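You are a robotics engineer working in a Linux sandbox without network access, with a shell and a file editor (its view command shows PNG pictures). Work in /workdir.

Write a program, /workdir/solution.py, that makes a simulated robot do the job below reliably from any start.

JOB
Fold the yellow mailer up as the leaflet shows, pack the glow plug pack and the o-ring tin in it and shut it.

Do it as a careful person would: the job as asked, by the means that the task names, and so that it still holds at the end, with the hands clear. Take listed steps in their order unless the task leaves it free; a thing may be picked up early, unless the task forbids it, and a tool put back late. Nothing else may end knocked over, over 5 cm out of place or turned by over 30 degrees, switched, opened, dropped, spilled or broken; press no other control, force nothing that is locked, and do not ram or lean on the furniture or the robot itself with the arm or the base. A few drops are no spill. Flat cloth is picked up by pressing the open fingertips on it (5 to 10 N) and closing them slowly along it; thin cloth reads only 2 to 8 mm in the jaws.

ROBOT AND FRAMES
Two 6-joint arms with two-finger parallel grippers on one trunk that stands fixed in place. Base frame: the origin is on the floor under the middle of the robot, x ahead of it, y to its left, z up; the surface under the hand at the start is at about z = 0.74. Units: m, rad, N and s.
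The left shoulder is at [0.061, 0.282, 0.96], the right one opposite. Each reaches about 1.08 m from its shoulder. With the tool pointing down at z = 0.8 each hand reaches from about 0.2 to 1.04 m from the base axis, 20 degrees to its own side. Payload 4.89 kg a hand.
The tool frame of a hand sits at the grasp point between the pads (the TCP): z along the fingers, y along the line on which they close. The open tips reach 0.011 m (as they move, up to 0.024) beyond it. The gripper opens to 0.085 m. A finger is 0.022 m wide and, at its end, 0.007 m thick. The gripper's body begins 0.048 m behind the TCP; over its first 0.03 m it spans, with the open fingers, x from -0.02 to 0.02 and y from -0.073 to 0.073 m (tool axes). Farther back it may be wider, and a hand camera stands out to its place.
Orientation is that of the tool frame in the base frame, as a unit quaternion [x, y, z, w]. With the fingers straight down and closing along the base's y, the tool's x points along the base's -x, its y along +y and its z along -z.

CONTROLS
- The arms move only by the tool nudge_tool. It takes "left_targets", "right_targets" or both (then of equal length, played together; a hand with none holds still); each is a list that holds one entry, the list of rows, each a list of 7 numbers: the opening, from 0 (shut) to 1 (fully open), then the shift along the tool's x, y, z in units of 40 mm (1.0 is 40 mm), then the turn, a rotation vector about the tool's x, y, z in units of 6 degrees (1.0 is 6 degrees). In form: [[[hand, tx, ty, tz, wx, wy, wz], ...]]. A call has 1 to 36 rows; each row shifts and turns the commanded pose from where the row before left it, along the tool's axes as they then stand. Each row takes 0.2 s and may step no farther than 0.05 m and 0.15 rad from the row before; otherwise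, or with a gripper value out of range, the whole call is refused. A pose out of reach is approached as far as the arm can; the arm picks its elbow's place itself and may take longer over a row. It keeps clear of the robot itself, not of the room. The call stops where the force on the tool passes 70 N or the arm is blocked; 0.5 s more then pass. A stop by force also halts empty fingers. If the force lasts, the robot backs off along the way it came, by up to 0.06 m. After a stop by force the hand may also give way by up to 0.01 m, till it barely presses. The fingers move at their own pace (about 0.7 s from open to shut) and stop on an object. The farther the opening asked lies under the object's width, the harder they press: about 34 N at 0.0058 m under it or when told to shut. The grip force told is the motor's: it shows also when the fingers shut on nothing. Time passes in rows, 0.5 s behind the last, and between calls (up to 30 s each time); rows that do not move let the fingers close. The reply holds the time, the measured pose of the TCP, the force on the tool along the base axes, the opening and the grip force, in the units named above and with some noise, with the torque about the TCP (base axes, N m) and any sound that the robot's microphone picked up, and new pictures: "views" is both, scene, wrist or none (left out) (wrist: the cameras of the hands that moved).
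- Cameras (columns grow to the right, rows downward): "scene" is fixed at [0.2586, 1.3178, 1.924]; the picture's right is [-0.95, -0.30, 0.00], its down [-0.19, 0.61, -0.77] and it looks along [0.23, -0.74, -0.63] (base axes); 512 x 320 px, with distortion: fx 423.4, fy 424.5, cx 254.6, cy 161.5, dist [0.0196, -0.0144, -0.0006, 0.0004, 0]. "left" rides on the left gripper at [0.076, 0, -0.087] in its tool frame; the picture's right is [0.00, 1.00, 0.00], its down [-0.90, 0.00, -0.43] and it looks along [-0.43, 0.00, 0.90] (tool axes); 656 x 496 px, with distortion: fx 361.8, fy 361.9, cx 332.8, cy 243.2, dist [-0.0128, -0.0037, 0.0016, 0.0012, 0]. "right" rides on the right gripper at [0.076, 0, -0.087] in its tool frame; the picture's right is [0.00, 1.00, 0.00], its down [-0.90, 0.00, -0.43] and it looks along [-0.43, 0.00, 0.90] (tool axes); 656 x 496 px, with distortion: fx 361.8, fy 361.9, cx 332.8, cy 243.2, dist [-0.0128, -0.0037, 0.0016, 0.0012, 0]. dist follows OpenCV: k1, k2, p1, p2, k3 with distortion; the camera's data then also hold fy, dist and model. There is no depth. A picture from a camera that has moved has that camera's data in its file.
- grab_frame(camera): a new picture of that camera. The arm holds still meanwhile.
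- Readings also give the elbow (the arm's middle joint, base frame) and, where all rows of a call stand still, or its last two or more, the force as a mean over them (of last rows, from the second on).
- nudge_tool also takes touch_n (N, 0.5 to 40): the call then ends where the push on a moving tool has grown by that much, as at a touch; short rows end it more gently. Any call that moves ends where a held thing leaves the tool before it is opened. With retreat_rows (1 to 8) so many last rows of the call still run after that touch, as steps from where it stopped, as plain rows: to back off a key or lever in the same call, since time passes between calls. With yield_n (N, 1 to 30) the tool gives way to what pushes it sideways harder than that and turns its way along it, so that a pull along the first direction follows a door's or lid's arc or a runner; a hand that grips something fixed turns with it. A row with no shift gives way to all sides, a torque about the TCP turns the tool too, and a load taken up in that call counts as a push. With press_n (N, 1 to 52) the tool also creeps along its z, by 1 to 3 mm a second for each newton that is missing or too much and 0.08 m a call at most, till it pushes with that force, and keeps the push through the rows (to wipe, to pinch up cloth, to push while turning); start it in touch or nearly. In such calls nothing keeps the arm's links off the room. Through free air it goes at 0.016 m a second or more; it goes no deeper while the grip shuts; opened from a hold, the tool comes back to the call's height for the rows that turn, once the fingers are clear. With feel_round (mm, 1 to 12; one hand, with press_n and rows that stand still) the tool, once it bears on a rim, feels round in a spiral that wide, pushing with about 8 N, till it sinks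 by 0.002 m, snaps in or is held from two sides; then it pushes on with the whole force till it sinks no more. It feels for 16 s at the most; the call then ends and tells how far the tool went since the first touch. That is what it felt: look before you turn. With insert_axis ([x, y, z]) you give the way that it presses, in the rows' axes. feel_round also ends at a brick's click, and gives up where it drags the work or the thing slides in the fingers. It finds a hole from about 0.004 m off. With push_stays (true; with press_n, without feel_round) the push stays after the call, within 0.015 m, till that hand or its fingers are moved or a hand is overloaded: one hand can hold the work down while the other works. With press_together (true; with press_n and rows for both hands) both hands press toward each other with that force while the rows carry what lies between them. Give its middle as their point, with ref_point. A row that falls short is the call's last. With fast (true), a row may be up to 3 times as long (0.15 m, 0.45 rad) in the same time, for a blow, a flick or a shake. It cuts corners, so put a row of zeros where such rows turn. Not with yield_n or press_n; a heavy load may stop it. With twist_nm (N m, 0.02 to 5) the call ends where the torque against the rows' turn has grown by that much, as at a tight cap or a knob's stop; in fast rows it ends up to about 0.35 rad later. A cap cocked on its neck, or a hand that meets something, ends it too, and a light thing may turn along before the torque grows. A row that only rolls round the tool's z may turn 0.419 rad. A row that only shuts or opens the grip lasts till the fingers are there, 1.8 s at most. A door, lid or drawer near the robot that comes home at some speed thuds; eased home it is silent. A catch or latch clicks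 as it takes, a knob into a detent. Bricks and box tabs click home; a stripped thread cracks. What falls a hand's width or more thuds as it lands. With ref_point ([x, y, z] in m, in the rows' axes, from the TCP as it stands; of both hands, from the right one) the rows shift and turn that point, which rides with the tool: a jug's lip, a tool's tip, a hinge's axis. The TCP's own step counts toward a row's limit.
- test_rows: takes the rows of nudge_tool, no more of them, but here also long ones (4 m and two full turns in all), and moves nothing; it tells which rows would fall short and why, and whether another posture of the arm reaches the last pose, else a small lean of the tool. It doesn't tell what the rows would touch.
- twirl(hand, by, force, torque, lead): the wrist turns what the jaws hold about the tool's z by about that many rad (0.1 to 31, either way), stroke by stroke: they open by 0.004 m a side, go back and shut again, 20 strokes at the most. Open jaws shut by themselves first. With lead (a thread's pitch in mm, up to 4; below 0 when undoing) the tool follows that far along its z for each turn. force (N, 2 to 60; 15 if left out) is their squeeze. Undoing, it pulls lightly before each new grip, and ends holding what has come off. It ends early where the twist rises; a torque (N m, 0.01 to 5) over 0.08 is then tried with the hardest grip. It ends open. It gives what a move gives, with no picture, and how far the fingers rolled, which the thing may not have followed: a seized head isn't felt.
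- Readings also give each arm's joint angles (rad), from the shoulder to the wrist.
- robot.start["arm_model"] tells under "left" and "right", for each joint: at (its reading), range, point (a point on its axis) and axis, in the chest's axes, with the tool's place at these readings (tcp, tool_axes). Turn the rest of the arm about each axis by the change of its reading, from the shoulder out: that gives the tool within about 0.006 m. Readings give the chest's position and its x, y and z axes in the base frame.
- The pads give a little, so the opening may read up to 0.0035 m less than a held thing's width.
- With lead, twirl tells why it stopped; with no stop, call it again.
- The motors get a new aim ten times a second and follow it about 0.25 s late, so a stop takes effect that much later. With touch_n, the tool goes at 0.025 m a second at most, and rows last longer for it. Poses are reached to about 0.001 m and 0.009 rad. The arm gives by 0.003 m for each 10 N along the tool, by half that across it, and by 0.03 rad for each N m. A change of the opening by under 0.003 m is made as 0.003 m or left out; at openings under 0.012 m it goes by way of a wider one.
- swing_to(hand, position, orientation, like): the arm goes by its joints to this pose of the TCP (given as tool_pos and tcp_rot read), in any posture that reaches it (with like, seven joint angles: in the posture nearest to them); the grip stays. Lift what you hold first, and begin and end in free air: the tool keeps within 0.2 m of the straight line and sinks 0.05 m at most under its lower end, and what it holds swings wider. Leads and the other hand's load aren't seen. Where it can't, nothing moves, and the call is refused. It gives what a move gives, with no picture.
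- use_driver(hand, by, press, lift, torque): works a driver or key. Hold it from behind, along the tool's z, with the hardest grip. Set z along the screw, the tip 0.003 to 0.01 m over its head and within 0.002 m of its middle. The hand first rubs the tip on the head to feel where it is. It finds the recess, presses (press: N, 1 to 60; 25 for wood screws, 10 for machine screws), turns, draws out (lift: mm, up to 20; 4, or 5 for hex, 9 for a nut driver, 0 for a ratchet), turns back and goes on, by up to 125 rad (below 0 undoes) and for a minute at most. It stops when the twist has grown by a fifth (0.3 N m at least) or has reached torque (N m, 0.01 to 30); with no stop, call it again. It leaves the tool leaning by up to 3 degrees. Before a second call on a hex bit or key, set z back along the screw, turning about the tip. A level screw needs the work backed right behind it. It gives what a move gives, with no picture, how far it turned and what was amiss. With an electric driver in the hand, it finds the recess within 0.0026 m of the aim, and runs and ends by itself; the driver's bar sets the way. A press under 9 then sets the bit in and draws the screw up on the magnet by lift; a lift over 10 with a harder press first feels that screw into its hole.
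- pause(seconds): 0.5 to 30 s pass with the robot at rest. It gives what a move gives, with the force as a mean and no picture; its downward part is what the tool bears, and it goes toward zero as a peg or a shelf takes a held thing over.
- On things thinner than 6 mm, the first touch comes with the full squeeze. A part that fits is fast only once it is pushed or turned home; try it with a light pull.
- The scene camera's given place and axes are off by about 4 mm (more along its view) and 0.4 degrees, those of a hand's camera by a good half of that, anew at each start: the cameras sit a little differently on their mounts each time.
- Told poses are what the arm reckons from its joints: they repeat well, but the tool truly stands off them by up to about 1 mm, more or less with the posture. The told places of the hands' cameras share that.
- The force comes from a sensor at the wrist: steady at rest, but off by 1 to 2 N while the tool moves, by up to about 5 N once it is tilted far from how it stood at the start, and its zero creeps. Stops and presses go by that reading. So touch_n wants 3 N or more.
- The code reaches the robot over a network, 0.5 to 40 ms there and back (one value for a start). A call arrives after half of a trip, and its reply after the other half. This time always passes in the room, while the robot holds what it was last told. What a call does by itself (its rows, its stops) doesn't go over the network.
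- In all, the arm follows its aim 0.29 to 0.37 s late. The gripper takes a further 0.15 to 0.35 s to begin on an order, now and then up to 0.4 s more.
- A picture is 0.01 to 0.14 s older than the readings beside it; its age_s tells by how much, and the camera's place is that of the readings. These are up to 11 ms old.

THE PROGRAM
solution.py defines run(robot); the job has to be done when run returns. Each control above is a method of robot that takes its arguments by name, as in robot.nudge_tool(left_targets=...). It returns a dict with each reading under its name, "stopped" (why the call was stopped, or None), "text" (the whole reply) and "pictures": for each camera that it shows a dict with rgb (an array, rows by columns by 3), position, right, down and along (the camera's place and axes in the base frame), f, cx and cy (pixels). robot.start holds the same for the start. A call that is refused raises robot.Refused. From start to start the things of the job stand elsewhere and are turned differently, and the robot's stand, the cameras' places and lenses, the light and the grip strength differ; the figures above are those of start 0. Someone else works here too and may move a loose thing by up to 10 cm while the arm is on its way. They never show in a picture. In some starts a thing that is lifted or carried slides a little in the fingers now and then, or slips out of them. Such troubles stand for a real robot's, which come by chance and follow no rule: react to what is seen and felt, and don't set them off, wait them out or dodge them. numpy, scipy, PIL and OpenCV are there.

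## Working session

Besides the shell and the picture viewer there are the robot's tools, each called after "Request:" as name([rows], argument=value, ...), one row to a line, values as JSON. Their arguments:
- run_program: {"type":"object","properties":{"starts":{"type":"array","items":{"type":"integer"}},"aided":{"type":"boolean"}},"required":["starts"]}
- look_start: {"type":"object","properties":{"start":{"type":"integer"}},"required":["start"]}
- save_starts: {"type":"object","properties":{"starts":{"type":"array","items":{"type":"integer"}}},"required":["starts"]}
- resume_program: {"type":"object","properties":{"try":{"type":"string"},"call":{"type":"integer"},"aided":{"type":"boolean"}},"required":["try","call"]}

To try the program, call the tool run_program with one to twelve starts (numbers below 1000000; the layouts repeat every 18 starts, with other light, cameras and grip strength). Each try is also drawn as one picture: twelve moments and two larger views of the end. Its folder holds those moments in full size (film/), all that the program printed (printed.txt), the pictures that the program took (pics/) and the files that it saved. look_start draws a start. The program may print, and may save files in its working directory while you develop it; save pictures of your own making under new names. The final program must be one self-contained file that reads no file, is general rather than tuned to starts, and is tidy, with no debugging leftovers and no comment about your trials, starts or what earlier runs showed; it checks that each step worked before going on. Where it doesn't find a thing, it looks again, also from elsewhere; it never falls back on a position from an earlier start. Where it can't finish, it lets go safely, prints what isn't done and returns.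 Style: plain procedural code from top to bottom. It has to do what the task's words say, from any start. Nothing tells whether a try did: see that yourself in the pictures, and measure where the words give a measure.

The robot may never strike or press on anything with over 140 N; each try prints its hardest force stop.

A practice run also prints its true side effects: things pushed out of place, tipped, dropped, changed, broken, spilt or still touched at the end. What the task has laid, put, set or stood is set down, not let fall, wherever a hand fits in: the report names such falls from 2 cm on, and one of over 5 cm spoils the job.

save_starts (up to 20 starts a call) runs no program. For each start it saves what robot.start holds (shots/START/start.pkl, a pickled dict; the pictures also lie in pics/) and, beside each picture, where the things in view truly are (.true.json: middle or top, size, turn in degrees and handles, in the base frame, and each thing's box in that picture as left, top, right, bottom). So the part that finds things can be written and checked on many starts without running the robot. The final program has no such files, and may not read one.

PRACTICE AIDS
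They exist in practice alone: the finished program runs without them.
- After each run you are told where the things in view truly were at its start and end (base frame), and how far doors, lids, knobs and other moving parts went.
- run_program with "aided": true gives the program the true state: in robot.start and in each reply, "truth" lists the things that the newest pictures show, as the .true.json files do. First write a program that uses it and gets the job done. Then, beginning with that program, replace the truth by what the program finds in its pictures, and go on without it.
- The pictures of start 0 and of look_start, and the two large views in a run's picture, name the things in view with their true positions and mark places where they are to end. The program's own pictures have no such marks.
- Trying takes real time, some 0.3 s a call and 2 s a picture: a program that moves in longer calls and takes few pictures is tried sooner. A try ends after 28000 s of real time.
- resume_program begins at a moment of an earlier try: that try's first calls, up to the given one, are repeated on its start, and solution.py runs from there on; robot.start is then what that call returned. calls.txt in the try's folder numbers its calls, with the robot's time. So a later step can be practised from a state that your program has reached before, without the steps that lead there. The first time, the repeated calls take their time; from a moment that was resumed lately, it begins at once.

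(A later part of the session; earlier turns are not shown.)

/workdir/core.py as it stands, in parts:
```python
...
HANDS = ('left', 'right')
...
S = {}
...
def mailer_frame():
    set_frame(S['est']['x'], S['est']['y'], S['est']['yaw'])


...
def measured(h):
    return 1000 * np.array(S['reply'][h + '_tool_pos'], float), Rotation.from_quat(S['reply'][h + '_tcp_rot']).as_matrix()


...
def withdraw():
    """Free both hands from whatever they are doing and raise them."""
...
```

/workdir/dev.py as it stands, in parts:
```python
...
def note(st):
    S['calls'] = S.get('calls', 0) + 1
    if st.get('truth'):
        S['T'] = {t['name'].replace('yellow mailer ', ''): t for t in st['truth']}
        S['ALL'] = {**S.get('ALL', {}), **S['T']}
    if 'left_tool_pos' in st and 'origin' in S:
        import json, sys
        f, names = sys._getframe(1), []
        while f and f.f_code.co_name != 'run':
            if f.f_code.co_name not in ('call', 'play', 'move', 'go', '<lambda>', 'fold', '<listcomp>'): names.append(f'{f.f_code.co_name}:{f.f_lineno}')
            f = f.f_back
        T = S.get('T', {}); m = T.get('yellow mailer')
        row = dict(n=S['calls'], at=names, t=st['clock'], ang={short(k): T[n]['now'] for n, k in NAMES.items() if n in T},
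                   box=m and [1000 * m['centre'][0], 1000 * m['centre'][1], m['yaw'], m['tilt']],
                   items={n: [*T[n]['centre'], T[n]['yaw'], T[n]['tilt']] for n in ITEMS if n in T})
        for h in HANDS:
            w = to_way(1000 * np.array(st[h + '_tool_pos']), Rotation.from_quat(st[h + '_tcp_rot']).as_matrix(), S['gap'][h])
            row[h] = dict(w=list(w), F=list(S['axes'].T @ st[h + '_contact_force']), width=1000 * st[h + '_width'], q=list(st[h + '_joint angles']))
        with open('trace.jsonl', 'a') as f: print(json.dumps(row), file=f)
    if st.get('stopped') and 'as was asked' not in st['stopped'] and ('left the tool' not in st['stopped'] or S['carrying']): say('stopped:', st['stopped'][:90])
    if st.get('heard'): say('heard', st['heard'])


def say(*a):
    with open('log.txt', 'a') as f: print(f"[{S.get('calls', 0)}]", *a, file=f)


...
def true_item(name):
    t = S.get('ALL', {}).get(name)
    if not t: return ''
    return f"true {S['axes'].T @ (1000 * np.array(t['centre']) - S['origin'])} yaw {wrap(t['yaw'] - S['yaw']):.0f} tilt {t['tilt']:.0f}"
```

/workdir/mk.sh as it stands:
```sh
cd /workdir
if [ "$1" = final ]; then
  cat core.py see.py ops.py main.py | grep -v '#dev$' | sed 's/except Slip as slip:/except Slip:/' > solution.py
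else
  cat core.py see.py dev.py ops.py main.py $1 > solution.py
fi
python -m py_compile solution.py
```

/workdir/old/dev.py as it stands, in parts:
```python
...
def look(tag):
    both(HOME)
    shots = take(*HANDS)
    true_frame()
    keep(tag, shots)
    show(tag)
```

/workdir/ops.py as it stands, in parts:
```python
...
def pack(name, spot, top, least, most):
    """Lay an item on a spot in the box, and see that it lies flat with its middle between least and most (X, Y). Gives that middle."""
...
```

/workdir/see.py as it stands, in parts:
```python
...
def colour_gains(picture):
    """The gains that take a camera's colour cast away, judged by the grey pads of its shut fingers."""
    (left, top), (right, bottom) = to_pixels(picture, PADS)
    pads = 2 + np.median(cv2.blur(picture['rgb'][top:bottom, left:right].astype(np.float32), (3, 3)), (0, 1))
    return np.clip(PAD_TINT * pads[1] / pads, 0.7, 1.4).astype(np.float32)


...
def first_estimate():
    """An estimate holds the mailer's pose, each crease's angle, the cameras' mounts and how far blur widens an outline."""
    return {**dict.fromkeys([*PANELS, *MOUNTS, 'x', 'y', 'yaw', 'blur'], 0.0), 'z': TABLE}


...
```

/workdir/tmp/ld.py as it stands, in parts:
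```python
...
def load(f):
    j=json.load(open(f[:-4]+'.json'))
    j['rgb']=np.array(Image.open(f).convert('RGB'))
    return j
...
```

Request:
run_program(starts=[146,2005,2006,2031,2043])

```text
start 146: the program ran to its end; ended at 702 s after 348 calls; force stops 0; side effects: none; picture: runs/073_start146/film.png
truly, at the start (base frame, m): yellow mailer middle [0.774, -0.042, 0.741], turned -28.0 degrees; glow plug pack middle [0.842, 0.278, 0.748], turned 177.0 degrees; yellow mailer inside top [0.776, -0.039, 0.743], turned -28.0 degrees; o-ring tin middle [0.583, -0.308, 0.748], turned -119.0 degrees; yellow mailer left lid wing middle [0.766, 0.143, 0.741], turned to 0.0 degrees (shut 90.0, open 0.0); yellow mailer left back ear middle [0.72, 0.076, 0.741], turned to 0.0 degrees (shut 90.0, open 0.0); yellow mailer left inner wall middle [0.617, 0.041, 0.741], turned to -0.0 degrees (shut 90.0, open 0.0); yellow mailer left wall top middle [0.645, 0.026, 0.741], turned to -0.0 degrees (shut 90.0, open 0.0); yellow mailer left front ear middle [0.646, -0.065, 0.741], turned to -0.0 degrees (shut 90.0, open 0.0); yellow mailer left outer wall middle [0.674, 0.01, 0.741], turned to -0.0 degrees (shut 90.0, open 0.0); yellow mailer lid middle [0.849, 0.1, 0.741], turned to -0.0 degrees (shut 90.0, open 0.0); yellow mailer tuck flap middle [0.884, 0.167, 0.741], turned to -0.0 degrees (shut 90.0, open 0.0); yellow mailer back wall middle [0.812, 0.03, 0.741], turned to -0.0 degrees (shut 90.0, open 0.0); yellow mailer front wall middle [0.736, -0.114, 0.741], turned to 0.0 degrees (shut 90.0, open 0.0); yellow mailer right lid wing middle [0.932, 0.056, 0.741], turned to 0.0 degrees (shut 90.0, open 0.0); yellow mailer right front ear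 middle [0.828, -0.16, 0.741], turned to -0.0 degrees (shut 90.0, open 0.0)
truly, at the end (base frame, m): yellow mailer right wall top middle [0.618, -0.077, 0.8], turned to 94.8 degrees (shut 90.0, open 0.0); yellow mailer left wall top middle [0.607, 0.083, 0.8], turned to 93.5 degrees (shut 90.0, open 0.0); yellow mailer right outer wall middle [0.618, -0.081, 0.771], turned to 89.6 degrees (shut 90.0, open 0.0); yellow mailer right lid wing middle [0.618, -0.069, 0.777], turned to 89.0 degrees (shut 90.0, open 0.0); yellow mailer left outer wall middle [0.607, 0.086, 0.771], turned to 89.5 degrees (shut 90.0, open 0.0); yellow mailer right inner wall middle [0.617, -0.073, 0.771], turned to 84.5 degrees (shut 90.0, open 0.0); yellow mailer left lid wing middle [0.609, 0.075, 0.777], turned to 89.0 degrees (shut 90.0, open 0.0); yellow mailer left inner wall middle [0.607, 0.079, 0.771], turned to 85.8 degrees (shut 90.0, open 0.0); yellow mailer lid middle [0.613, 0.003, 0.798], turned to 91.5 degrees (shut 90.0, open 0.0); yellow mailer front wall middle [0.561, -0.001, 0.771], turned to 89.3 degrees (shut 90.0, open 0.0); yellow mailer tuck flap middle [0.564, -0.001, 0.77], turned to 88.1 degrees (shut 90.0, open 0.0); yellow mailer back wall middle [0.663, 0.006, 0.771], turned to 91.2 degrees (shut 90.0, open 0.0)
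truly, parts that move: yellow mailer left lid wing turns from 90 (shut) to 0 (open) degrees: 0 at the start, 0 to 148.9 on the way, 89 at the end; yellow mailer left back ear turns from 90 (shut) to 0 (open) degrees: 0 at the start, -1.4 to 146.7 on the way, 89.5 at the end; yellow mailer left inner wall turns from 90 (shut) to 0 (open) degrees: -0 at the start, -0 to 107.3 on the way, 85.8 at the end; yellow mailer left wall top turns from 90 (shut) to 0 (open) degrees: -0 at the start, -0 to 94.9 on the way, 93.5 at the end; yellow mailer left front ear turns from 90 (shut) to 0 (open) degrees: -0 at the start, -7.7 to 145.8 on the way, 89.4 at the end; yellow mailer left outer wall turns from 90 (shut) to 0 (open) degrees: -0 at the start, -0 to 90.4 on the way, 89.5 at the end; yellow mailer lid turns from 90 (shut) to 0 (open) degrees: -0 at the start, -4.3 to 91.5 on the way, 91.5 at the end; yellow mailer tuck flap turns from 90 (shut) to 0 (open) degrees: -0 at the start, -0 to 118.5 on the way, 88.1 at the end
The mailer is folded, packed and shut.

start 2005: the program ran to its end; ended at 674 s after 331 calls; force stops 0; side effects: none; picture: runs/073_start2005/film.png
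truly, at the start (base frame, m): yellow mailer middle [0.611, 0.102, 0.741], turned -101.0 degrees; glow plug pack middle [0.716, 0.431, 0.748], turned -72.0 degrees; yellow mailer inside top [0.615, 0.101, 0.743], turned -101.0 degrees; o-ring tin middle [0.728, -0.199, 0.748], turned 113.0 degrees; yellow mailer right inner wall middle [0.576, -0.073, 0.741], turned to -0.0 degrees (shut 90.0, open 0.0); yellow mailer right wall top middle [0.583, -0.041, 0.741], turned to -0.0 degrees (shut 90.0, open 0.0); yellow mailer left inner wall middle [0.646, 0.276, 0.741], turned to -0.0 degrees (shut 90.0, open 0.0); yellow mailer right outer wall middle [0.589, -0.009, 0.741], turned to -0.0 degrees (shut 90.0, open 0.0); yellow mailer left wall top middle [0.64, 0.245, 0.741], turned to -0.0 degrees (shut 90.0, open 0.0); yellow mailer right front ear middle [0.513, 0.017, 0.741], turned to -0.0 degrees (shut 90.0, open 0.0); yellow mailer left outer wall middle [0.633, 0.213, 0.741], turned to -0.0 degrees (shut 90.0, open 0.0); yellow mailer right back ear middle [0.669, -0.014, 0.741], turned to 0.0 degrees (shut 90.0, open 0.0); yellow mailer left front ear middle [0.553, 0.218, 0.741], turned to -0.0 degrees (shut 90.0, open 0.0); yellow mailer left back ear middle [0.709, 0.187, 0.741], turned to 0.0 degrees (shut 90.0, open 0.0); yellow mailer right lid wing middle [0.75, -0.021, 0.741], turned to 0.0 degrees (shut 90.0, open 0.0); yellow mailer front wall middle [0.532, 0.118, 0.741], turned to 0.0 degrees (shut 90.0, open 0.0)
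truly, at the end (base frame, m): yellow mailer right wall top middle [0.564, -0.075, 0.8], turned to 94.8 degrees (shut 90.0, open 0.0); yellow mailer left wall top middle [0.557, 0.085, 0.8], turned to 93.4 degrees (shut 90.0, open 0.0); yellow mailer right lid wing middle [0.565, -0.067, 0.778], turned to 88.9 degrees (shut 90.0, open 0.0); yellow mailer right outer wall middle [0.564, -0.078, 0.771], turned to 89.6 degrees (shut 90.0, open 0.0); yellow mailer left outer wall middle [0.557, 0.089, 0.771], turned to 89.5 degrees (shut 90.0, open 0.0); yellow mailer left lid wing middle [0.558, 0.078, 0.778], turned to 88.9 degrees (shut 90.0, open 0.0); yellow mailer right inner wall middle [0.564, -0.071, 0.771], turned to 84.5 degrees (shut 90.0, open 0.0); yellow mailer left inner wall middle [0.557, 0.082, 0.771], turned to 85.8 degrees (shut 90.0, open 0.0); yellow mailer lid middle [0.561, 0.005, 0.799], turned to 90.4 degrees (shut 90.0, open 0.0); yellow mailer tuck flap middle [0.512, 0.003, 0.772], turned to 89.2 degrees (shut 90.0, open 0.0); yellow mailer front wall middle [0.509, 0.003, 0.771], turned to 89.3 degrees (shut 90.0, open 0.0); yellow mailer back wall middle [0.612, 0.007, 0.771], turned to 91.1 degrees (shut 90.0, open 0.0)
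truly, parts that move: yellow mailer right inner wall turns from 90 (shut) to 0 (open) degrees: -0 at the start, -0 to 105.1 on the way, 84.5 at the end; yellow mailer right wall top turns from 90 (shut) to 0 (open) degrees: -0 at the start, -0 to 98.8 on the way, 94.8 at the end; yellow mailer left inner wall turns from 90 (shut) to 0 (open) degrees: -0 at the start, -0 to 109.1 on the way, 85.8 at the end; yellow mailer right outer wall turns from 90 (shut) to 0 (open) degrees: -0 at the start, -0 to 90.4 on the way, 89.6 at the end; yellow mailer left wall top turns from 90 (shut) to 0 (open) degrees: -0 at the start, -0 to 96.1 on the way, 93.4 at the end; yellow mailer right front ear turns from 90 (shut) to 0 (open) degrees: -0 at the start, -13.1 to 146.5 on the way, 89.4 at the end; yellow mailer left outer wall turns from 90 (shut) to 0 (open) degrees: -0 at the start, -0 to 90.4 on the way, 89.5 at the end; yellow mailer right back ear turns from 90 (shut) to 0 (open) degrees: 0 at the start, -4.9 to 146.1 on the way, 89.5 at the end
The mailer is folded, packed and shut.

start 2006: the program ran to its end; ended at 675 s after 340 calls; force stops 0; side effects: none; picture: runs/073_start2006/film.png
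truly, at the start (base frame, m): yellow mailer middle [0.603, -0.12, 0.741], turned -95.0 degrees; glow plug pack middle [0.822, 0.185, 0.748], turned -43.0 degrees; yellow mailer inside top [0.607, -0.12, 0.743], turned -95.0 degrees; o-ring tin middle [0.73, -0.316, 0.748], turned -41.0 degrees; yellow mailer left inner wall middle [0.62, 0.057, 0.741], turned to -0.0 degrees (shut 90.0, open 0.0); yellow mailer left wall top middle [0.617, 0.025, 0.741], turned to -0.0 degrees (shut 90.0, open 0.0); yellow mailer right inner wall middle [0.587, -0.297, 0.741], turned to -0.0 degrees (shut 90.0, open 0.0); yellow mailer right back ear middle [0.673, -0.229, 0.741], turned to 0.0 degrees (shut 90.0, open 0.0); yellow mailer right wall top middle [0.59, -0.265, 0.741], turned to -0.0 degrees (shut 90.0, open 0.0); yellow mailer right lid wing middle [0.755, -0.228, 0.741], turned to 0.0 degrees (shut 90.0, open 0.0); yellow mailer right outer wall middle [0.593, -0.232, 0.741], turned to -0.0 degrees (shut 90.0, open 0.0); yellow mailer left outer wall middle [0.614, -0.007, 0.741], turned to -0.0 degrees (shut 90.0, open 0.0); yellow mailer left back ear middle [0.692, -0.025, 0.741], turned to 0.0 degrees (shut 90.0, open 0.0); yellow mailer left front ear middle [0.534, -0.01, 0.741], turned to -0.0 degrees (shut 90.0, open 0.0); yellow mailer left lid wing middle [0.772, -0.042, 0.741], turned to 0.0 degrees (shut 90.0, open 0.0); yellow mailer right front ear middle [0.515, -0.214, 0.741], turned to -0.0 degrees (shut 90.0, open 0.0)
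truly, at the end (base frame, m): yellow mailer right wall top middle [0.561, -0.077, 0.8], turned to 93.7 degrees (shut 90.0, open 0.0); yellow mailer left wall top middle [0.553, 0.083, 0.8], turned to 93.1 degrees (shut 90.0, open 0.0); yellow mailer right outer wall middle [0.561, -0.08, 0.771], turned to 89.5 degrees (shut 90.0, open 0.0); yellow mailer right lid wing middle [0.561, -0.069, 0.777], turned to 88.9 degrees (shut 90.0, open 0.0); yellow mailer left outer wall middle [0.553, 0.086, 0.771], turned to 89.5 degrees (shut 90.0, open 0.0); yellow mailer left lid wing middle [0.554, 0.075, 0.777], turned to 88.9 degrees (shut 90.0, open 0.0); yellow mailer right inner wall middle [0.561, -0.073, 0.771], turned to 85.6 degrees (shut 90.0, open 0.0); yellow mailer left inner wall middle [0.553, 0.079, 0.771], turned to 86.2 degrees (shut 90.0, open 0.0); yellow mailer lid middle [0.557, 0.003, 0.799], turned to 90.8 degrees (shut 90.0, open 0.0); yellow mailer tuck flap middle [0.508, 0.001, 0.771], turned to 88.8 degrees (shut 90.0, open 0.0); yellow mailer front wall middle [0.505, 0.0, 0.771], turned to 89.3 degrees (shut 90.0, open 0.0); yellow mailer back wall middle [0.608, 0.006, 0.771], turned to 91.1 degrees (shut 90.0, open 0.0)
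truly, parts that move: yellow mailer left inner wall turns from 90 (shut) to 0 (open) degrees: -0 at the start, -0 to 108.9 on the way, 86.2 at the end; yellow mailer left wall top turns from 90 (shut) to 0 (open) degrees: -0 at the start, -0 to 94.8 on the way, 93.1 at the end; yellow mailer right inner wall turns from 90 (shut) to 0 (open) degrees: -0 at the start, -0 to 104.5 on the way, 85.6 at the end; yellow mailer right back ear turns from 90 (shut) to 0 (open) degrees: 0 at the start, -2.5 to 142.9 on the way, 89.5 at the end; yellow mailer right wall top turns from 90 (shut) to 0 (open) degrees: -0 at the start, -0 to 99.1 on the way, 93.7 at the end; yellow mailer right lid wing turns from 90 (shut) to 0 (open) degrees: 0 at the start, 0 to 149.9 on the way, 88.9 at the end; yellow mailer right outer wall turns from 90 (shut) to 0 (open) degrees: -0 at the start, -0 to 90.4 on the way, 89.5 at the end; yellow mailer left outer wall turns from 90 (shut) to 0 (open) degrees: -0 at the start, -0 to 90.4 on the way, 89.5 at the end
The mailer is folded, packed and shut.

start 2031: the program ran to its end; ended at 727 s after 353 calls; force stops 0; side effects: none; picture: runs/073_start2031/film.png
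truly, at the start (base frame, m): yellow mailer middle [0.759, 0.137, 0.741], turned 86.0 degrees; glow plug pack middle [0.665, 0.439, 0.748], turned 56.0 degrees; yellow mailer inside top [0.755, 0.137, 0.743], turned 86.0 degrees; o-ring tin middle [0.697, -0.168, 0.748], turned 117.0 degrees; yellow mailer right inner wall middle [0.772, 0.314, 0.741], turned to -0.0 degrees (shut 90.0, open 0.0); yellow mailer right back ear middle [0.687, 0.245, 0.741], turned to 0.0 degrees (shut 90.0, open 0.0); yellow mailer right lid wing middle [0.606, 0.241, 0.741], turned to 0.0 degrees (shut 90.0, open 0.0); yellow mailer right wall top middle [0.77, 0.282, 0.741], turned to -0.0 degrees (shut 90.0, open 0.0); yellow mailer right outer wall middle [0.767, 0.249, 0.741], turned to -0.0 degrees (shut 90.0, open 0.0); yellow mailer left lid wing middle [0.593, 0.055, 0.741], turned to 0.0 degrees (shut 90.0, open 0.0); yellow mailer left back ear middle [0.673, 0.04, 0.741], turned to 0.0 degrees (shut 90.0, open 0.0); yellow mailer left inner wall middle [0.747, -0.041, 0.741], turned to -0.0 degrees (shut 90.0, open 0.0); yellow mailer left wall top middle [0.749, -0.009, 0.741], turned to -0.0 degrees (shut 90.0, open 0.0); yellow mailer right front ear middle [0.846, 0.233, 0.741], turned to -0.0 degrees (shut 90.0, open 0.0); yellow mailer left outer wall middle [0.751, 0.024, 0.741], turned to -0.0 degrees (shut 90.0, open 0.0); yellow mailer lid middle [0.599, 0.148, 0.741], turned to -0.0 degrees (shut 90.0, open 0.0)
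truly, at the end (base frame, m): yellow mailer right wall top middle [0.567, -0.074, 0.8], turned to 94.7 degrees (shut 90.0, open 0.0); yellow mailer left wall top middle [0.557, 0.087, 0.8], turned to 93.5 degrees (shut 90.0, open 0.0); yellow mailer right outer wall middle [0.568, -0.077, 0.771], turned to 89.6 degrees (shut 90.0, open 0.0); yellow mailer left outer wall middle [0.557, 0.09, 0.771], turned to 89.5 degrees (shut 90.0, open 0.0); yellow mailer right lid wing middle [0.568, -0.066, 0.777], turned to 89.0 degrees (shut 90.0, open 0.0); yellow mailer left lid wing middle [0.559, 0.079, 0.777], turned to 89.0 degrees (shut 90.0, open 0.0); yellow mailer right inner wall middle [0.567, -0.07, 0.771], turned to 84.6 degrees (shut 90.0, open 0.0); yellow mailer left inner wall middle [0.557, 0.083, 0.771], turned to 85.8 degrees (shut 90.0, open 0.0); yellow mailer lid middle [0.563, 0.007, 0.798], turned to 91.5 degrees (shut 90.0, open 0.0); yellow mailer front wall middle [0.51, 0.003, 0.771], turned to 89.4 degrees (shut 90.0, open 0.0); yellow mailer tuck flap middle [0.513, 0.003, 0.77], turned to 88.1 degrees (shut 90.0, open 0.0); yellow mailer back wall middle [0.613, 0.01, 0.771], turned to 91.0 degrees (shut 90.0, open 0.0)
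truly, parts that move: yellow mailer right inner wall turns from 90 (shut) to 0 (open) degrees: -0 at the start, -0 to 107 on the way, 84.6 at the end; yellow mailer right back ear turns from 90 (shut) to 0 (open) degrees: 0 at the start, -0.7 to 143.6 on the way, 89.5 at the end; yellow mailer right lid wing turns from 90 (shut) to 0 (open) degrees: 0 at the start, 0 to 150.3 on the way, 89 at the end; yellow mailer right wall top turns from 90 (shut) to 0 (open) degrees: -0 at the start, -0 to 99.2 on the way, 94.7 at the end; yellow mailer right outer wall turns from 90 (shut) to 0 (open) degrees: -0 at the start, -0 to 90.4 on the way, 89.6 at the end; yellow mailer left lid wing turns from 90 (shut) to 0 (open) degrees: 0 at the start, 0 to 145.6 on the way, 89 at the end; yellow mailer left back ear turns from 90 (shut) to 0 (open) degrees: 0 at the start, -0.7 to 148.4 on the way, 89.5 at the end; yellow mailer left inner wall turns from 90 (shut) to 0 (open) degrees: -0 at the start, -0 to 112.2 on the way, 85.8 at the end
The mailer is folded, packed and shut.

start 2043: the program ran to its end; ended at 771 s after 390 calls; force stops 0; side effects: none; picture: runs/073_start2043/film.png
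truly, at the start (base frame, m): yellow mailer middle [0.696, -0.153, 0.741], turned -13.0 degrees; glow plug pack middle [0.553, 0.292, 0.748], turned 155.0 degrees; yellow mailer inside top [0.697, -0.149, 0.743], turned -13.0 degrees; o-ring tin middle [0.779, -0.377, 0.748], turned 47.0 degrees; yellow mailer tuck flap middle [0.748, 0.078, 0.741], turned to -0.0 degrees (shut 90.0, open 0.0); yellow mailer left lid wing middle [0.641, 0.025, 0.741], turned to 0.0 degrees (shut 90.0, open 0.0); yellow mailer lid middle [0.732, 0.004, 0.741], turned to -0.0 degrees (shut 90.0, open 0.0); yellow mailer left back ear middle [0.614, -0.052, 0.741], turned to 0.0 degrees (shut 90.0, open 0.0); yellow mailer front wall middle [0.678, -0.231, 0.741], turned to 0.0 degrees (shut 90.0, open 0.0); yellow mailer back wall middle [0.714, -0.074, 0.741], turned to -0.0 degrees (shut 90.0, open 0.0); yellow mailer left front ear middle [0.579, -0.208, 0.741], turned to -0.0 degrees (shut 90.0, open 0.0); yellow mailer right lid wing middle [0.823, -0.017, 0.741], turned to 0.0 degrees (shut 90.0, open 0.0); yellow mailer right front ear middle [0.778, -0.253, 0.741], turned to -0.0 degrees (shut 90.0, open 0.0); yellow mailer left outer wall middle [0.586, -0.128, 0.741], turned to -0.0 degrees (shut 90.0, open 0.0); yellow mailer left wall top middle [0.554, -0.12, 0.741], turned to -0.0 degrees (shut 90.0, open 0.0); yellow mailer right back ear middle [0.814, -0.098, 0.741], turned to 0.0 degrees (shut 90.0, open 0.0)
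truly, at the end (base frame, m): yellow mailer right wall top middle [0.572, -0.08, 0.8], turned to 94.0 degrees (shut 90.0, open 0.0); yellow mailer left wall top middle [0.562, 0.08, 0.8], turned to 93.5 degrees (shut 90.0, open 0.0); yellow mailer right outer wall middle [0.572, -0.084, 0.771], turned to 89.5 degrees (shut 90.0, open 0.0); yellow mailer right lid wing middle [0.572, -0.072, 0.777], turned to 88.9 degrees (shut 90.0, open 0.0); yellow mailer left outer wall middle [0.562, 0.083, 0.771], turned to 89.5 degrees (shut 90.0, open 0.0); yellow mailer left lid wing middle [0.564, 0.072, 0.777], turned to 88.9 degrees (shut 90.0, open 0.0); yellow mailer right inner wall middle [0.571, -0.076, 0.771], turned to 85.3 degrees (shut 90.0, open 0.0); yellow mailer left inner wall middle [0.562, 0.076, 0.771], turned to 85.8 degrees (shut 90.0, open 0.0); yellow mailer lid middle [0.567, 0.0, 0.798], turned to 91.4 degrees (shut 90.0, open 0.0); yellow mailer front wall middle [0.515, -0.003, 0.771], turned to 89.4 degrees (shut 90.0, open 0.0); yellow mailer tuck flap middle [0.518, -0.003, 0.77], turned to 88.2 degrees (shut 90.0, open 0.0); yellow mailer back wall middle [0.618, 0.003, 0.771], turned to 91.0 degrees (shut 90.0, open 0.0)
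truly, parts that move: yellow mailer tuck flap turns from 90 (shut) to 0 (open) degrees: -0 at the start, -0 to 117.5 on the way, 88.2 at the end; yellow mailer left lid wing turns from 90 (shut) to 0 (open) degrees: 0 at the start, 0 to 146.2 on the way, 88.9 at the end; yellow mailer lid turns from 90 (shut) to 0 (open) degrees: -0 at the start, -6.3 to 91.4 on the way, 91.4 at the end; yellow mailer left back ear turns from 90 (shut) to 0 (open) degrees: 0 at the start, -3 to 145.2 on the way, 89.5 at the end; yellow mailer front wall turns from 90 (shut) to 0 (open) degrees: 0 at the start, -2.6 to 138.3 on the way, 89.4 at the end; yellow mailer back wall turns from 90 (shut) to 0 (open) degrees: -0 at the start, -0.1 to 136 on the way, 91 at the end; yellow mailer left front ear turns from 90 (shut) to 0 (open) degrees: -0 at the start, -7.3 to 147.6 on the way, 89.4 at the end; yellow mailer right lid wing turns from 90 (shut) to 0 (open) degrees: 0 at the start, 0 to 148.3 on the way, 88.9 at the end
The mailer is folded, packed and shut.
```

```bash
cd /workdir && cat pat.py; python pat.py 073; cat > tmp/inm.py <<'EOF'
import sys,glob,json,os
from PIL import Image, ImageDraw
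ds=sorted(glob.glob(f'/workdir/runs/{sys.argv[1]}_start*'))
W,H=328,248
cols=4
m=Image.new('RGB',(cols*W,((len(ds)+cols-1)//cols)*H))
for i,d in enumerate(ds):
    fs=[f for f in sorted(glob.glob(d+'/pics/*.png')) if 'scene' not in f]
    pick=None
    for f in fs:
        j=json.load(open(f[:-4]+'.json'))
        if abs(j['position'][1])<0.13 and 0.96<j['position'][2]<1.02: pick=f
    im=Image.open(pick or fs[-1]).convert('RGB').resize((W,H)); ImageDraw.Draw(im).text((4,4),d.split('start')[1]+' '+os.path.basename(pick or 'none'),fill=(255,255,255))
    m.paste(im,((i%cols)*W,(i//cols)*H))
m.save('/workdir/tmp/m.png')
EOF
python tmp/inm.py 073
```

```text
import re,sys,glob
for d in sorted(glob.glob(f'runs/{sys.argv[1]}_*')):
    s=''.join('g' if l.split()[3]=='grab_frame' else '.' for l in open(d+'/calls.txt'))
    print(d[5:],''.join('D' if len(m)==2 else 's' for m in re.findall('g+',s)))
073_start146 DDDDDDDDssssDDDDDDDDDDDDDDssDsssDsDDDD
073_start2005 DDDDDDDDssDDDDDDDDDDDDDssDsssDsDDDD
073_start2006 DDDDDDDDssssDDDDDDDDDDDDDssDsssDsDDDD
073_start2031 DDDDDDDDssDDDDDDDDDDDDDDDDssDsssDsDDDD
073_start2043 DDDDDDDDssDDDDDDDDDDDDDDssDssDssDssDssDsssDsDDDD
```

View /workdir/tmp/m.png

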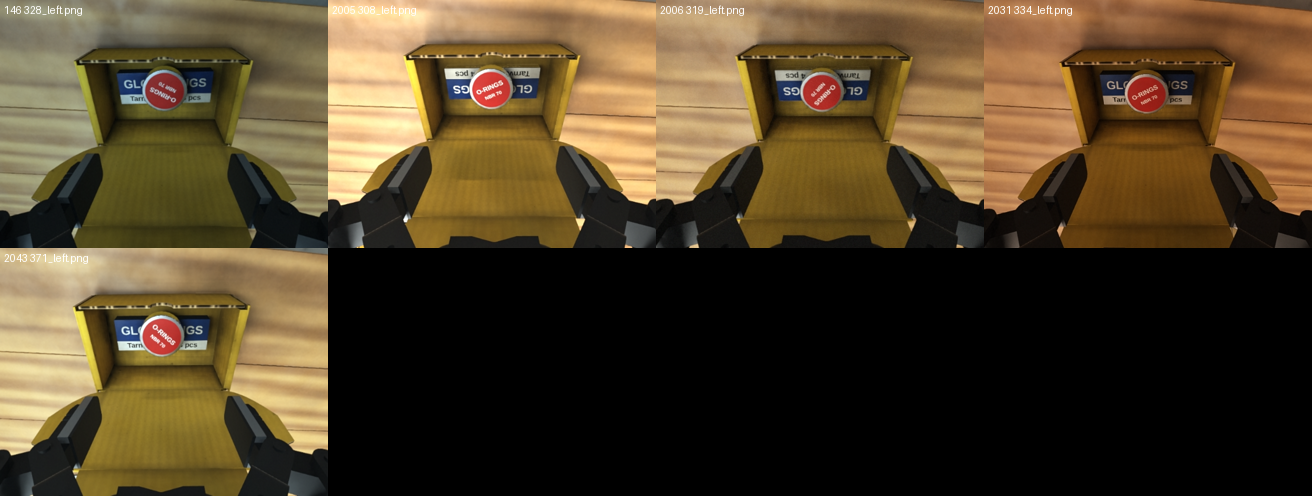

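```bash
cd /workdir && ls runs/073_start2043/pics/*.png | xargs -n1 basename | tr '\n' ' '; echo; sed -n '258,345p' runs/073_start2043/calls.txt | cut -c1-150
```

```text
000_left.png 000_right.png 000_scene.png 004_left.png 005_right.png 008_left.png 009_right.png 011_left.png 012_right.png 015_left.png 016_right.png 019_left.png 020_right.png 022_left.png 023_right.png 026_left.png 027_right.png 029_left.png 030_right.png 034_left.png 036_left.png 049_left.png 050_right.png 052_left.png 053_right.png 066_left.png 067_right.png 077_left.png 078_right.png 089_left.png 090_right.png 092_left.png 093_right.png 096_left.png 097_right.png 099_left.png 100_right.png 131_left.png 132_right.png 153_left.png 154_right.png 177_left.png 178_right.png 200_left.png 201_right.png 237_left.png 238_right.png 273_left.png 274_right.png 277_left.png 279_left.png 291_left.png 292_right.png 294_left.png 297_right.png 300_left.png 301_right.png 305_left.png 307_left.png 319_left.png 320_right.png 322_left.png 326_right.png 329_left.png 330_right.png 333_left.png 335_left.png 347_left.png 348_right.png 350_left.png 354_right.png 356_right.png 368_left.png 369_right.png 371_left.png 387_left.png 388_right.png 403_left.png 404_right.png 421_left.png 422_right.png 439_left.png 440_right.png 
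258 498.6 s grab_frame
259 498.7 s grab_frame
260 501.4 s nudge_tool
261 503.5 s nudge_tool
262 503.5 s grab_frame
263 505.1 s nudge_tool
264 505.1 s grab_frame
265 506.7 s nudge_tool
266 508.5 s nudge_tool
267 510.6 s nudge_tool
268 511.9 s nudge_tool
269 513.6 s nudge_tool
270 515.1 s nudge_tool
271 516.0 s nudge_tool
272 517.9 s nudge_tool
273 519.2 s nudge_tool
274 520.5 s nudge_tool
275 524.8 s nudge_tool
276 524.9 s grab_frame
277 524.9 s grab_frame
278 527.8 s nudge_tool
279 527.9 s grab_frame
280 530.4 s nudge_tool
281 535.3 s nudge_tool
282 535.3 s grab_frame
283 540.2 s nudge_tool
284 542.8 s nudge_tool
285 542.8 s grab_frame
286 542.8 s grab_frame
287 546.2 s nudge_tool
288 548.3 s nudge_tool
289 548.3 s grab_frame
290 549.9 s nudge_tool
291 549.9 s grab_frame
292 551.5 s nudge_tool
293 553.3 s nudge_tool
294 555.4 s nudge_tool
295 556.7 s nudge_tool
296 557.8 s nudge_tool
297 560.9 s nudge_tool
298 564.6 s nudge_tool
299 566.5 s nudge_tool
300 569.8 s nudge_tool
301 572.5 s nudge_tool
302 572.5 s grab_frame
303 572.6 s grab_frame
304 575.2 s nudge_tool
305 575.2 s grab_frame
306 577.8 s nudge_tool
307 580.6 s nudge_tool
308 581.9 s nudge_tool
309 581.9 s grab_frame
310 583.5 s nudge_tool
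311 583.5 s grab_frame
312 585.1 s nudge_tool
313 586.9 s nudge_tool
314 589.0 s nudge_tool
315 590.3 s nudge_tool
316 594.7 s nudge_tool
317 597.8 s nudge_tool
318 600.9 s nudge_tool
319 602.6 s nudge_tool
320 605.5 s nudge_tool
321 607.2 s nudge_tool
322 607.2 s grab_frame
323 607.3 s grab_frame
324 609.9 s nudge_tool
325 609.9 s grab_frame
326 612.4 s nudge_tool
327 616.2 s nudge_tool
328 619.6 s nudge_tool
329 621.4 s nudge_tool
330 622.7 s nudge_tool
331 625.2 s nudge_tool
332 631.3 s nudge_tool
333 637.3 s pause
334 639.9 s nudge_tool
335 641.4 s nudge_tool
336 642.2 s nudge_tool
337 644.5 s nudge_tool
338 645.9 s nudge_tool
339 649.6 s nudge_tool
340 649.6 s grab_frame
341 649.6 s grab_frame
342 653.8 s nudge_tool
343 657.2 s nudge_tool
344 659.0 s nudge_tool
345 660.3 s nudge_tool
```

```bash
cd /workdir && cat > tmp/mm.py <<'EOF'
import sys,glob
from PIL import Image, ImageDraw
d=sys.argv[1]; fs=[glob.glob(f'/workdir/runs/{d}/pics/{int(n):03d}_*.png')[0] for n in sys.argv[2:]]
W,H=328,248; cols=4
m=Image.new('RGB',(cols*W,((len(fs)+cols-1)//cols)*H))
for i,f in enumerate(fs):
    im=Image.open(f).convert('RGB').resize((W,H)); ImageDraw.Draw(im).text((4,4),f.split('/')[-1],fill=(255,255,255)); m.paste(im,((i%cols)*W,(i//cols)*H))
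m.save('/workdir/tmp/m.png')
EOF
python tmp/mm.py 073_start2043 277 279 291 300 305 307 319 322 326 333 335 350
```

```text
(no output)
```

View /workdir/tmp/m.png

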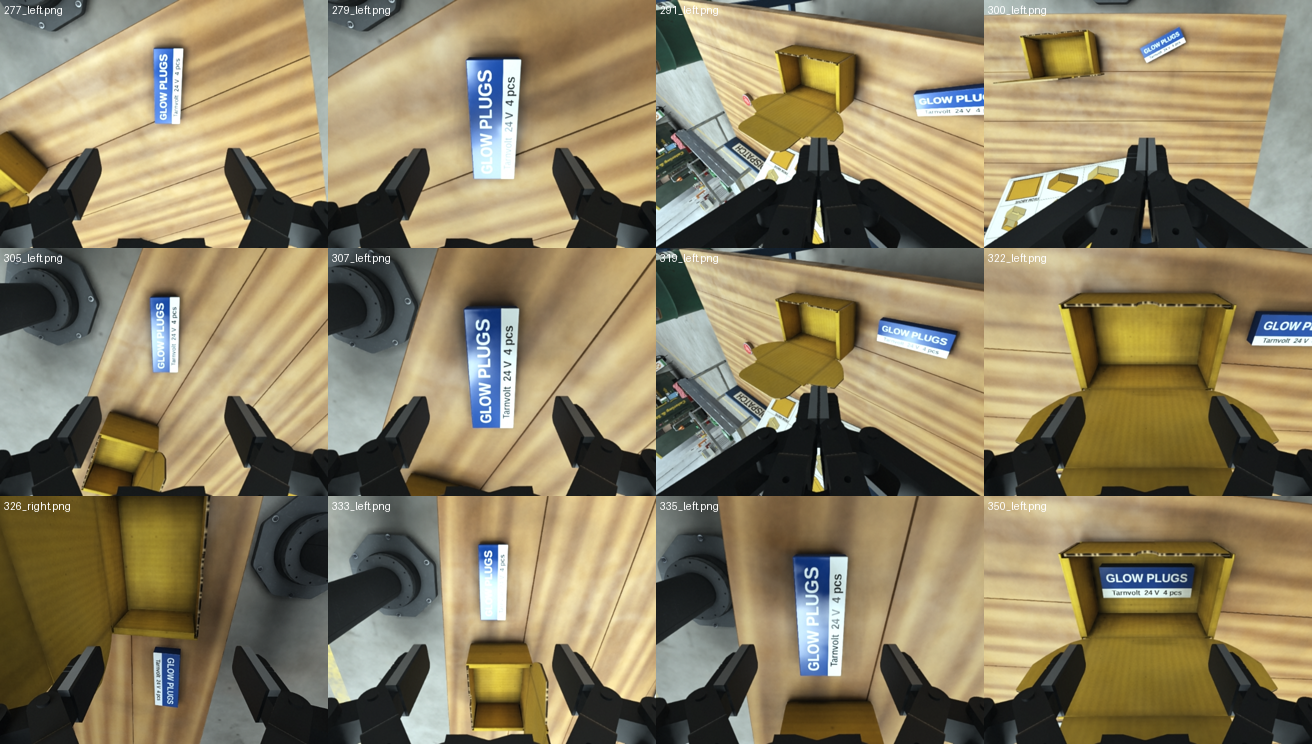

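```bash
cd /workdir && cat t1.py lg.sh; grep -h "grip " runs/*/log.txt | grep -o "\(glow\|o-ring\).*" | sed 's/\[.*\]//' | awk '{print $1, $(NF-1), $NF}' | sort | uniq -c | sort -k2,2 -k4,4n | awk '{printf "%s %s/%s(x%s); ", substr($2,1,1),$3,$4,$1}'
```

```text
PLAN = {'glow plug pack': [[-95, -35]], 'o-ring tin': [[80], [62], [62], [100]]}
real_lay_in = lay_in


def lay_in(name, spot, top):
    if not S.get('drop'):
        return real_lay_in(name, spot, top)
    X = S['drop'].pop(0)
    side = 1 if X > 0 else -1
    h = hand(side)
    mailer_frame()
    t = S['ALL'][name]
    p = S['axes'].T @ (1000 * np.array(t['centre']) - S['origin'])
    breadth = ITEMS[name][2]
    gap = breadth - 3
    roll, lean = (0, -4) if name == 'o-ring tin' else (90 * side, -7)
    if abs(p[0]) < 75:
        r = roll if name == 'o-ring tin' else roll + wrap(2 * (t['yaw'] - S['yaw'])) / 2
        go(h, [p[0], -50, 230, r, 0, lean, gap + 12], [p[0], -50, 130, r, 0, lean, gap + 12], [*p[:2], 85, r, 0, lean, gap + 12], [*p[:2], top - 11, r, 0, lean, gap + 12])
        stand(h, gap, 6)
        go(h, [*spot, 88, roll, 0, lean, gap], step=10)
        go(h, [0, -15, 88, roll, 0, lean, gap], [side * 200, -15, 88, roll, 0, lean, gap])
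    else:
        assert pick_up(name) == side
        mailer_frame()
        x, _, z, r, _, _, gap = aim(h)
        roll = roll and (90 if r > 0 else -90)
        carry(h, [side * max(abs(x), 220), -10, *aim(h)[2:]], [side * 200, -10, z, roll, 0, 0, gap], [side * 200, -15, 88, roll, 0, lean, gap])
    S['carrying'] = False
    go(h, [X, -15, 88, roll, 0, lean, gap])
    stand(h, gap + 10, 6)
    say('DROP at', X, true_item(name))
    raise Slip('dropped on purpose')


def run(robot):
    st = robot.start
    S.update(robot=robot, reply=st, est=first_estimate(), items={}, clicks=0, carrying=False, lost=None)
    S['reply'] = robot.nudge_tool(left_targets=[[[0] * 7]], right_targets=[[[0] * 7]], views='both')
    S.update(told={k: measured(k) for k in HANDS}, gap={k: 0.0 for k in HANDS})
    note(S['reply'])
    m = S['T']['yellow mailer']
    e = S['est']
    e.update(x=1000 * m['centre'][0], y=1000 * m['centre'][1], yaw=m['yaw'], front=89, back=89.5)
    for sd in (-1, 1):
        e.update({('wall', sd): 90, ('top', sd): 88, ('inner', sd): 92, ('front ear', sd): 90, ('back ear', sd): 90})
    S.update(edge=e['x'] - 110, square=-90)
    mailer_frame()
    try:
        look()
        for S['drop'] in PLAN['glow plug pack'] or [None]:
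            x, y, _ = pack('glow plug pack', (0, -10), 20, least=(-8, -20), most=(8, 2))
            say('PACKED', true_item('glow plug pack'))
        for S['drop'] in PLAN['o-ring tin']:
            pack('o-ring tin', (x, max(y + 2, -10)), 37, least=(-36, -17), most=(36, 45))
            say('PACKED', true_item('o-ring tin'))
    except (Failed, Slip) as trouble:
        withdraw()
        print('Stopped', trouble)
grep -v "dropped on purpose\|heard\|look 0" $1/log.txt | sed 's/glow plug //; s/o-ring //; s/  */ /g; s/ [lr][it]=[0-9]*//g; s/np.float64//; s/array//' | cut -c1-125 | grep -v astray | awk '/inside/{l=$0;next} /colour/{print l} {print}'
g 41.6/5.4(x1); g 41.6/5.5(x1); g 42.1/5.7(x1); g 42.0/5.8(x1); g 41.4/6.1(x1); g 41.6/6.1(x1); g 42.0/6.8(x1); g 42.0/7.0(x1); g 41.4/7.3(x1); g 41.6/7.4(x1); g 41.5/7.5(x1); g 41.4/7.7(x1); g 41.4/8.0(x1); g 41.5/8.0(x1); g 41.4/8.2(x1); g 41.6/8.3(x1); g 41.6/8.4(x1); g 42.0/9.0(x1); g 41.6/9.1(x3); g 41.6/9.2(x1); g 41.7/9.2(x1); g 42.0/9.2(x1); g 41.6/9.3(x2); g 41.6/9.4(x1); g 42.0/9.4(x1); g 41.5/9.6(x1); g 41.6/9.6(x2); g 41.6/9.7(x3); g 41.6/9.8(x1); g 41.5/9.9(x1); g 41.6/10.0(x1); g 41.6/10.3(x1); g 41.6/10.5(x1); g 41.8/10.5(x1); g 41.7/10.8(x1); g 41.5/10.9(x1); g 42.0/10.9(x1); g 41.8/11.1(x1); g 41.5/11.3(x1); g 41.6/11.7(x1); g 41.5/14.1(x1); g 41.5/14.5(x1); g 41.5/14.7(x1); o 51.2/0.1(x1); o 52.8/2.1(x1); o 52.8/2.5(x1); o 52.9/2.7(x1); o 53.3/2.9(x1); o 52.9/2.9(x2); o 52.9/3.0(x1); o 52.9/3.2(x1); o 52.9/3.6(x1); o 53.1/3.6(x1); o 52.8/16.4(x1); o 52.7/16.6(x1); o 53.6/16.8(x1); o 53.3/17.0(x1); o 52.8/17.1(x1); o 53.2/17.1(x1); o 52.8/17.2(x1); o 53.1/17.2(x2); o 53.2/17.3(x2); o 52.8/17.4(x1); o 53.7/17.4(x1); o 52.7/17.4(x2); o 53.2/17.4(x2); o 52.8/17.6(x1); o 53.1/17.6(x2); o 53.2/17.6(x3); o 53.6/17.7(x2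); o 53.3/17.8(x1); o 53.6/17.8(x1); o 53.2/17.9(x3); o 53.2/18.0(x2); o 53.2/18.1(x1); o 52.8/18.3(x2); o 53.2/18.5(x1); o 52.8/18.6(x1); o 53.2/18.6(x1); o 53.3/19.5(x1); o 53.2/19.8(x1); o 52.9/20.1(x1); o 53.2/20.2(x1); o 53.2/20.7(x1); o 53.1/20.9(x1); 
```

```bash
cd /workdir && cat > t2.py <<'EOF'


def run(robot):
    st = robot.start
    S.update(robot=robot, reply=st, est=first_estimate(), items={}, clicks=0, carrying=False, lost=None)
    S['reply'] = robot.nudge_tool(left_targets=[[[0] * 7]], right_targets=[[[0] * 7]], views='both')
    S.update(told={k: measured(k) for k in HANDS}, gap={k: 0.0 for k in HANDS})
    note(S['reply'])
    S['gains'] = {h: colour_gains(S['reply']['pictures'][h]) for h in HANDS}
    m = S['T']['yellow mailer']
    e = S['est']
    e.update(x=1000 * m['centre'][0], y=1000 * m['centre'][1], yaw=m['yaw'], front=89, back=89.5)
    for sd in (-1, 1):
        e.update({('wall', sd): 90, ('top', sd): 88, ('inner', sd): 92, ('front ear', sd): 90, ('back ear', sd): 90})
    S.update(edge=e['x'] - 110, square=-90)
    mailer_frame()
    try:
        look()
        x, y, _ = pack('glow plug pack', (0, -10), 20, least=(-8, -20), most=(8, 2))
        say('PACKED', true_item('glow plug pack'))
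        pack('o-ring tin', (x, max(y + 2, -10)), 37, least=(-36, -17), most=(36, 45))
        say('PACKED', true_item('o-ring tin'))
    except (Failed, Slip) as trouble:
        withdraw()
        print('Stopped', trouble)
EOF
sed -i "s/st\['stopped'\]\[:90\]/st['stopped'][:200]/" dev.py; sh mk.sh t2.py
```

```text
(no output)
```

Request:
resume_program(try="073_start2043", call=259, aided=true)

```text
start 2043: the program ran to its end; ended at 659 s after 96 calls; force stops 0; side effects: none; picture: runs/074_start2043/film.png
truly, at the start (base frame, m): yellow mailer middle [0.696, -0.153, 0.741], turned -13.0 degrees; glow plug pack middle [0.553, 0.292, 0.748], turned 155.0 degrees; yellow mailer inside top [0.697, -0.149, 0.743], turned -13.0 degrees; o-ring tin middle [0.779, -0.377, 0.748], turned 47.0 degrees; yellow mailer tuck flap middle [0.748, 0.078, 0.741], turned to -0.0 degrees (shut 90.0, open 0.0); yellow mailer left lid wing middle [0.641, 0.025, 0.741], turned to 0.0 degrees (shut 90.0, open 0.0); yellow mailer lid middle [0.732, 0.004, 0.741], turned to -0.0 degrees (shut 90.0, open 0.0); yellow mailer left back ear middle [0.614, -0.052, 0.741], turned to 0.0 degrees (shut 90.0, open 0.0); yellow mailer front wall middle [0.678, -0.231, 0.741], turned to 0.0 degrees (shut 90.0, open 0.0); yellow mailer back wall middle [0.714, -0.074, 0.741], turned to -0.0 degrees (shut 90.0, open 0.0); yellow mailer left front ear middle [0.579, -0.208, 0.741], turned to -0.0 degrees (shut 90.0, open 0.0); yellow mailer right lid wing middle [0.823, -0.017, 0.741], turned to 0.0 degrees (shut 90.0, open 0.0); yellow mailer right front ear middle [0.778, -0.253, 0.741], turned to -0.0 degrees (shut 90.0, open 0.0); yellow mailer left outer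 wall middle [0.586, -0.128, 0.741], turned to -0.0 degrees (shut 90.0, open 0.0); yellow mailer left wall top middle [0.554, -0.12, 0.741], turned to -0.0 degrees (shut 90.0, open 0.0); yellow mailer right back ear middle [0.814, -0.098, 0.741], turned to 0.0 degrees (shut 90.0, open 0.0)
truly, at the end (base frame, m): yellow mailer middle [0.556, 0.001, 0.741], turned -86.0 degrees; glow plug pack middle [0.549, 0.003, 0.751], turned 94.0 degrees; yellow mailer inside top [0.56, 0.001, 0.743], turned -86.0 degrees; o-ring tin middle [0.549, -0.001, 0.768], turned 51.0 degrees; yellow mailer right lid wing middle [0.615, -0.088, 0.851], turned to 0.1 degrees (shut 90.0, open 0.0); yellow mailer left lid wing middle [0.6, 0.098, 0.851], turned to 0.1 degrees (shut 90.0, open 0.0); yellow mailer tuck flap middle [0.607, 0.005, 0.926], turned to 1.1 degrees (shut 90.0, open 0.0); yellow mailer right wall top middle [0.562, -0.079, 0.8], turned to 94.0 degrees (shut 90.0, open 0.0); yellow mailer left wall top middle [0.55, 0.081, 0.8], turned to 93.4 degrees (shut 90.0, open 0.0); yellow mailer right front ear middle [0.533, -0.081, 0.77], turned to 89.4 degrees (shut 90.0, open 0.0); yellow mailer left front ear middle [0.521, 0.079, 0.77], turned to 89.4 degrees (shut 90.0, open 0.0); yellow mailer right outer wall middle [0.562, -0.082, 0.771], turned to 89.5 degrees (shut 90.0, open 0.0); yellow mailer left outer wall middle [0.55, 0.084, 0.771], turned to 89.5 degrees (shut 90.0, open 0.0); yellow mailer right inner wall middle [0.562, -0.075, 0.771], turned to 85.3 degrees (shut 90.0, open 0.0); yellow mailer left inner wall middle [0.55, 0.077, 0.771], turned to 85.9 degrees (shut 90.0, open 0.0); yellow mailer lid middle [0.608, 0.005, 0.85], turned to -0.4 degrees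 (shut 90.0, open 0.0)
truly, parts that move: yellow mailer tuck flap turns from 90 (shut) to 0 (open) degrees: -0 at the start, -0 to 2.5 on the way, 1.1 at the end; yellow mailer left lid wing turns from 90 (shut) to 0 (open) degrees: 0 at the start, 0 to 0.1 on the way, 0.1 at the end; yellow mailer lid turns from 90 (shut) to 0 (open) degrees: -0 at the start, -6.3 to 9.9 on the way, -0.4 at the end; yellow mailer left back ear turns from 90 (shut) to 0 (open) degrees: 0 at the start, -3 to 145.2 on the way, 89.4 at the end; yellow mailer front wall turns from 90 (shut) to 0 (open) degrees: 0 at the start, -2.6 to 138.3 on the way, 89.4 at the end; yellow mailer back wall turns from 90 (shut) to 0 (open) degrees: -0 at the start, -0.1 to 136 on the way, 90.2 at the end; yellow mailer left front ear turns from 90 (shut) to 0 (open) degrees: -0 at the start, -7.3 to 147.6 on the way, 89.4 at the end; yellow mailer right lid wing turns from 90 (shut) to 0 (open) degrees: 0 at the start, 0 to 0.1 on the way, 0.1 at the end
```

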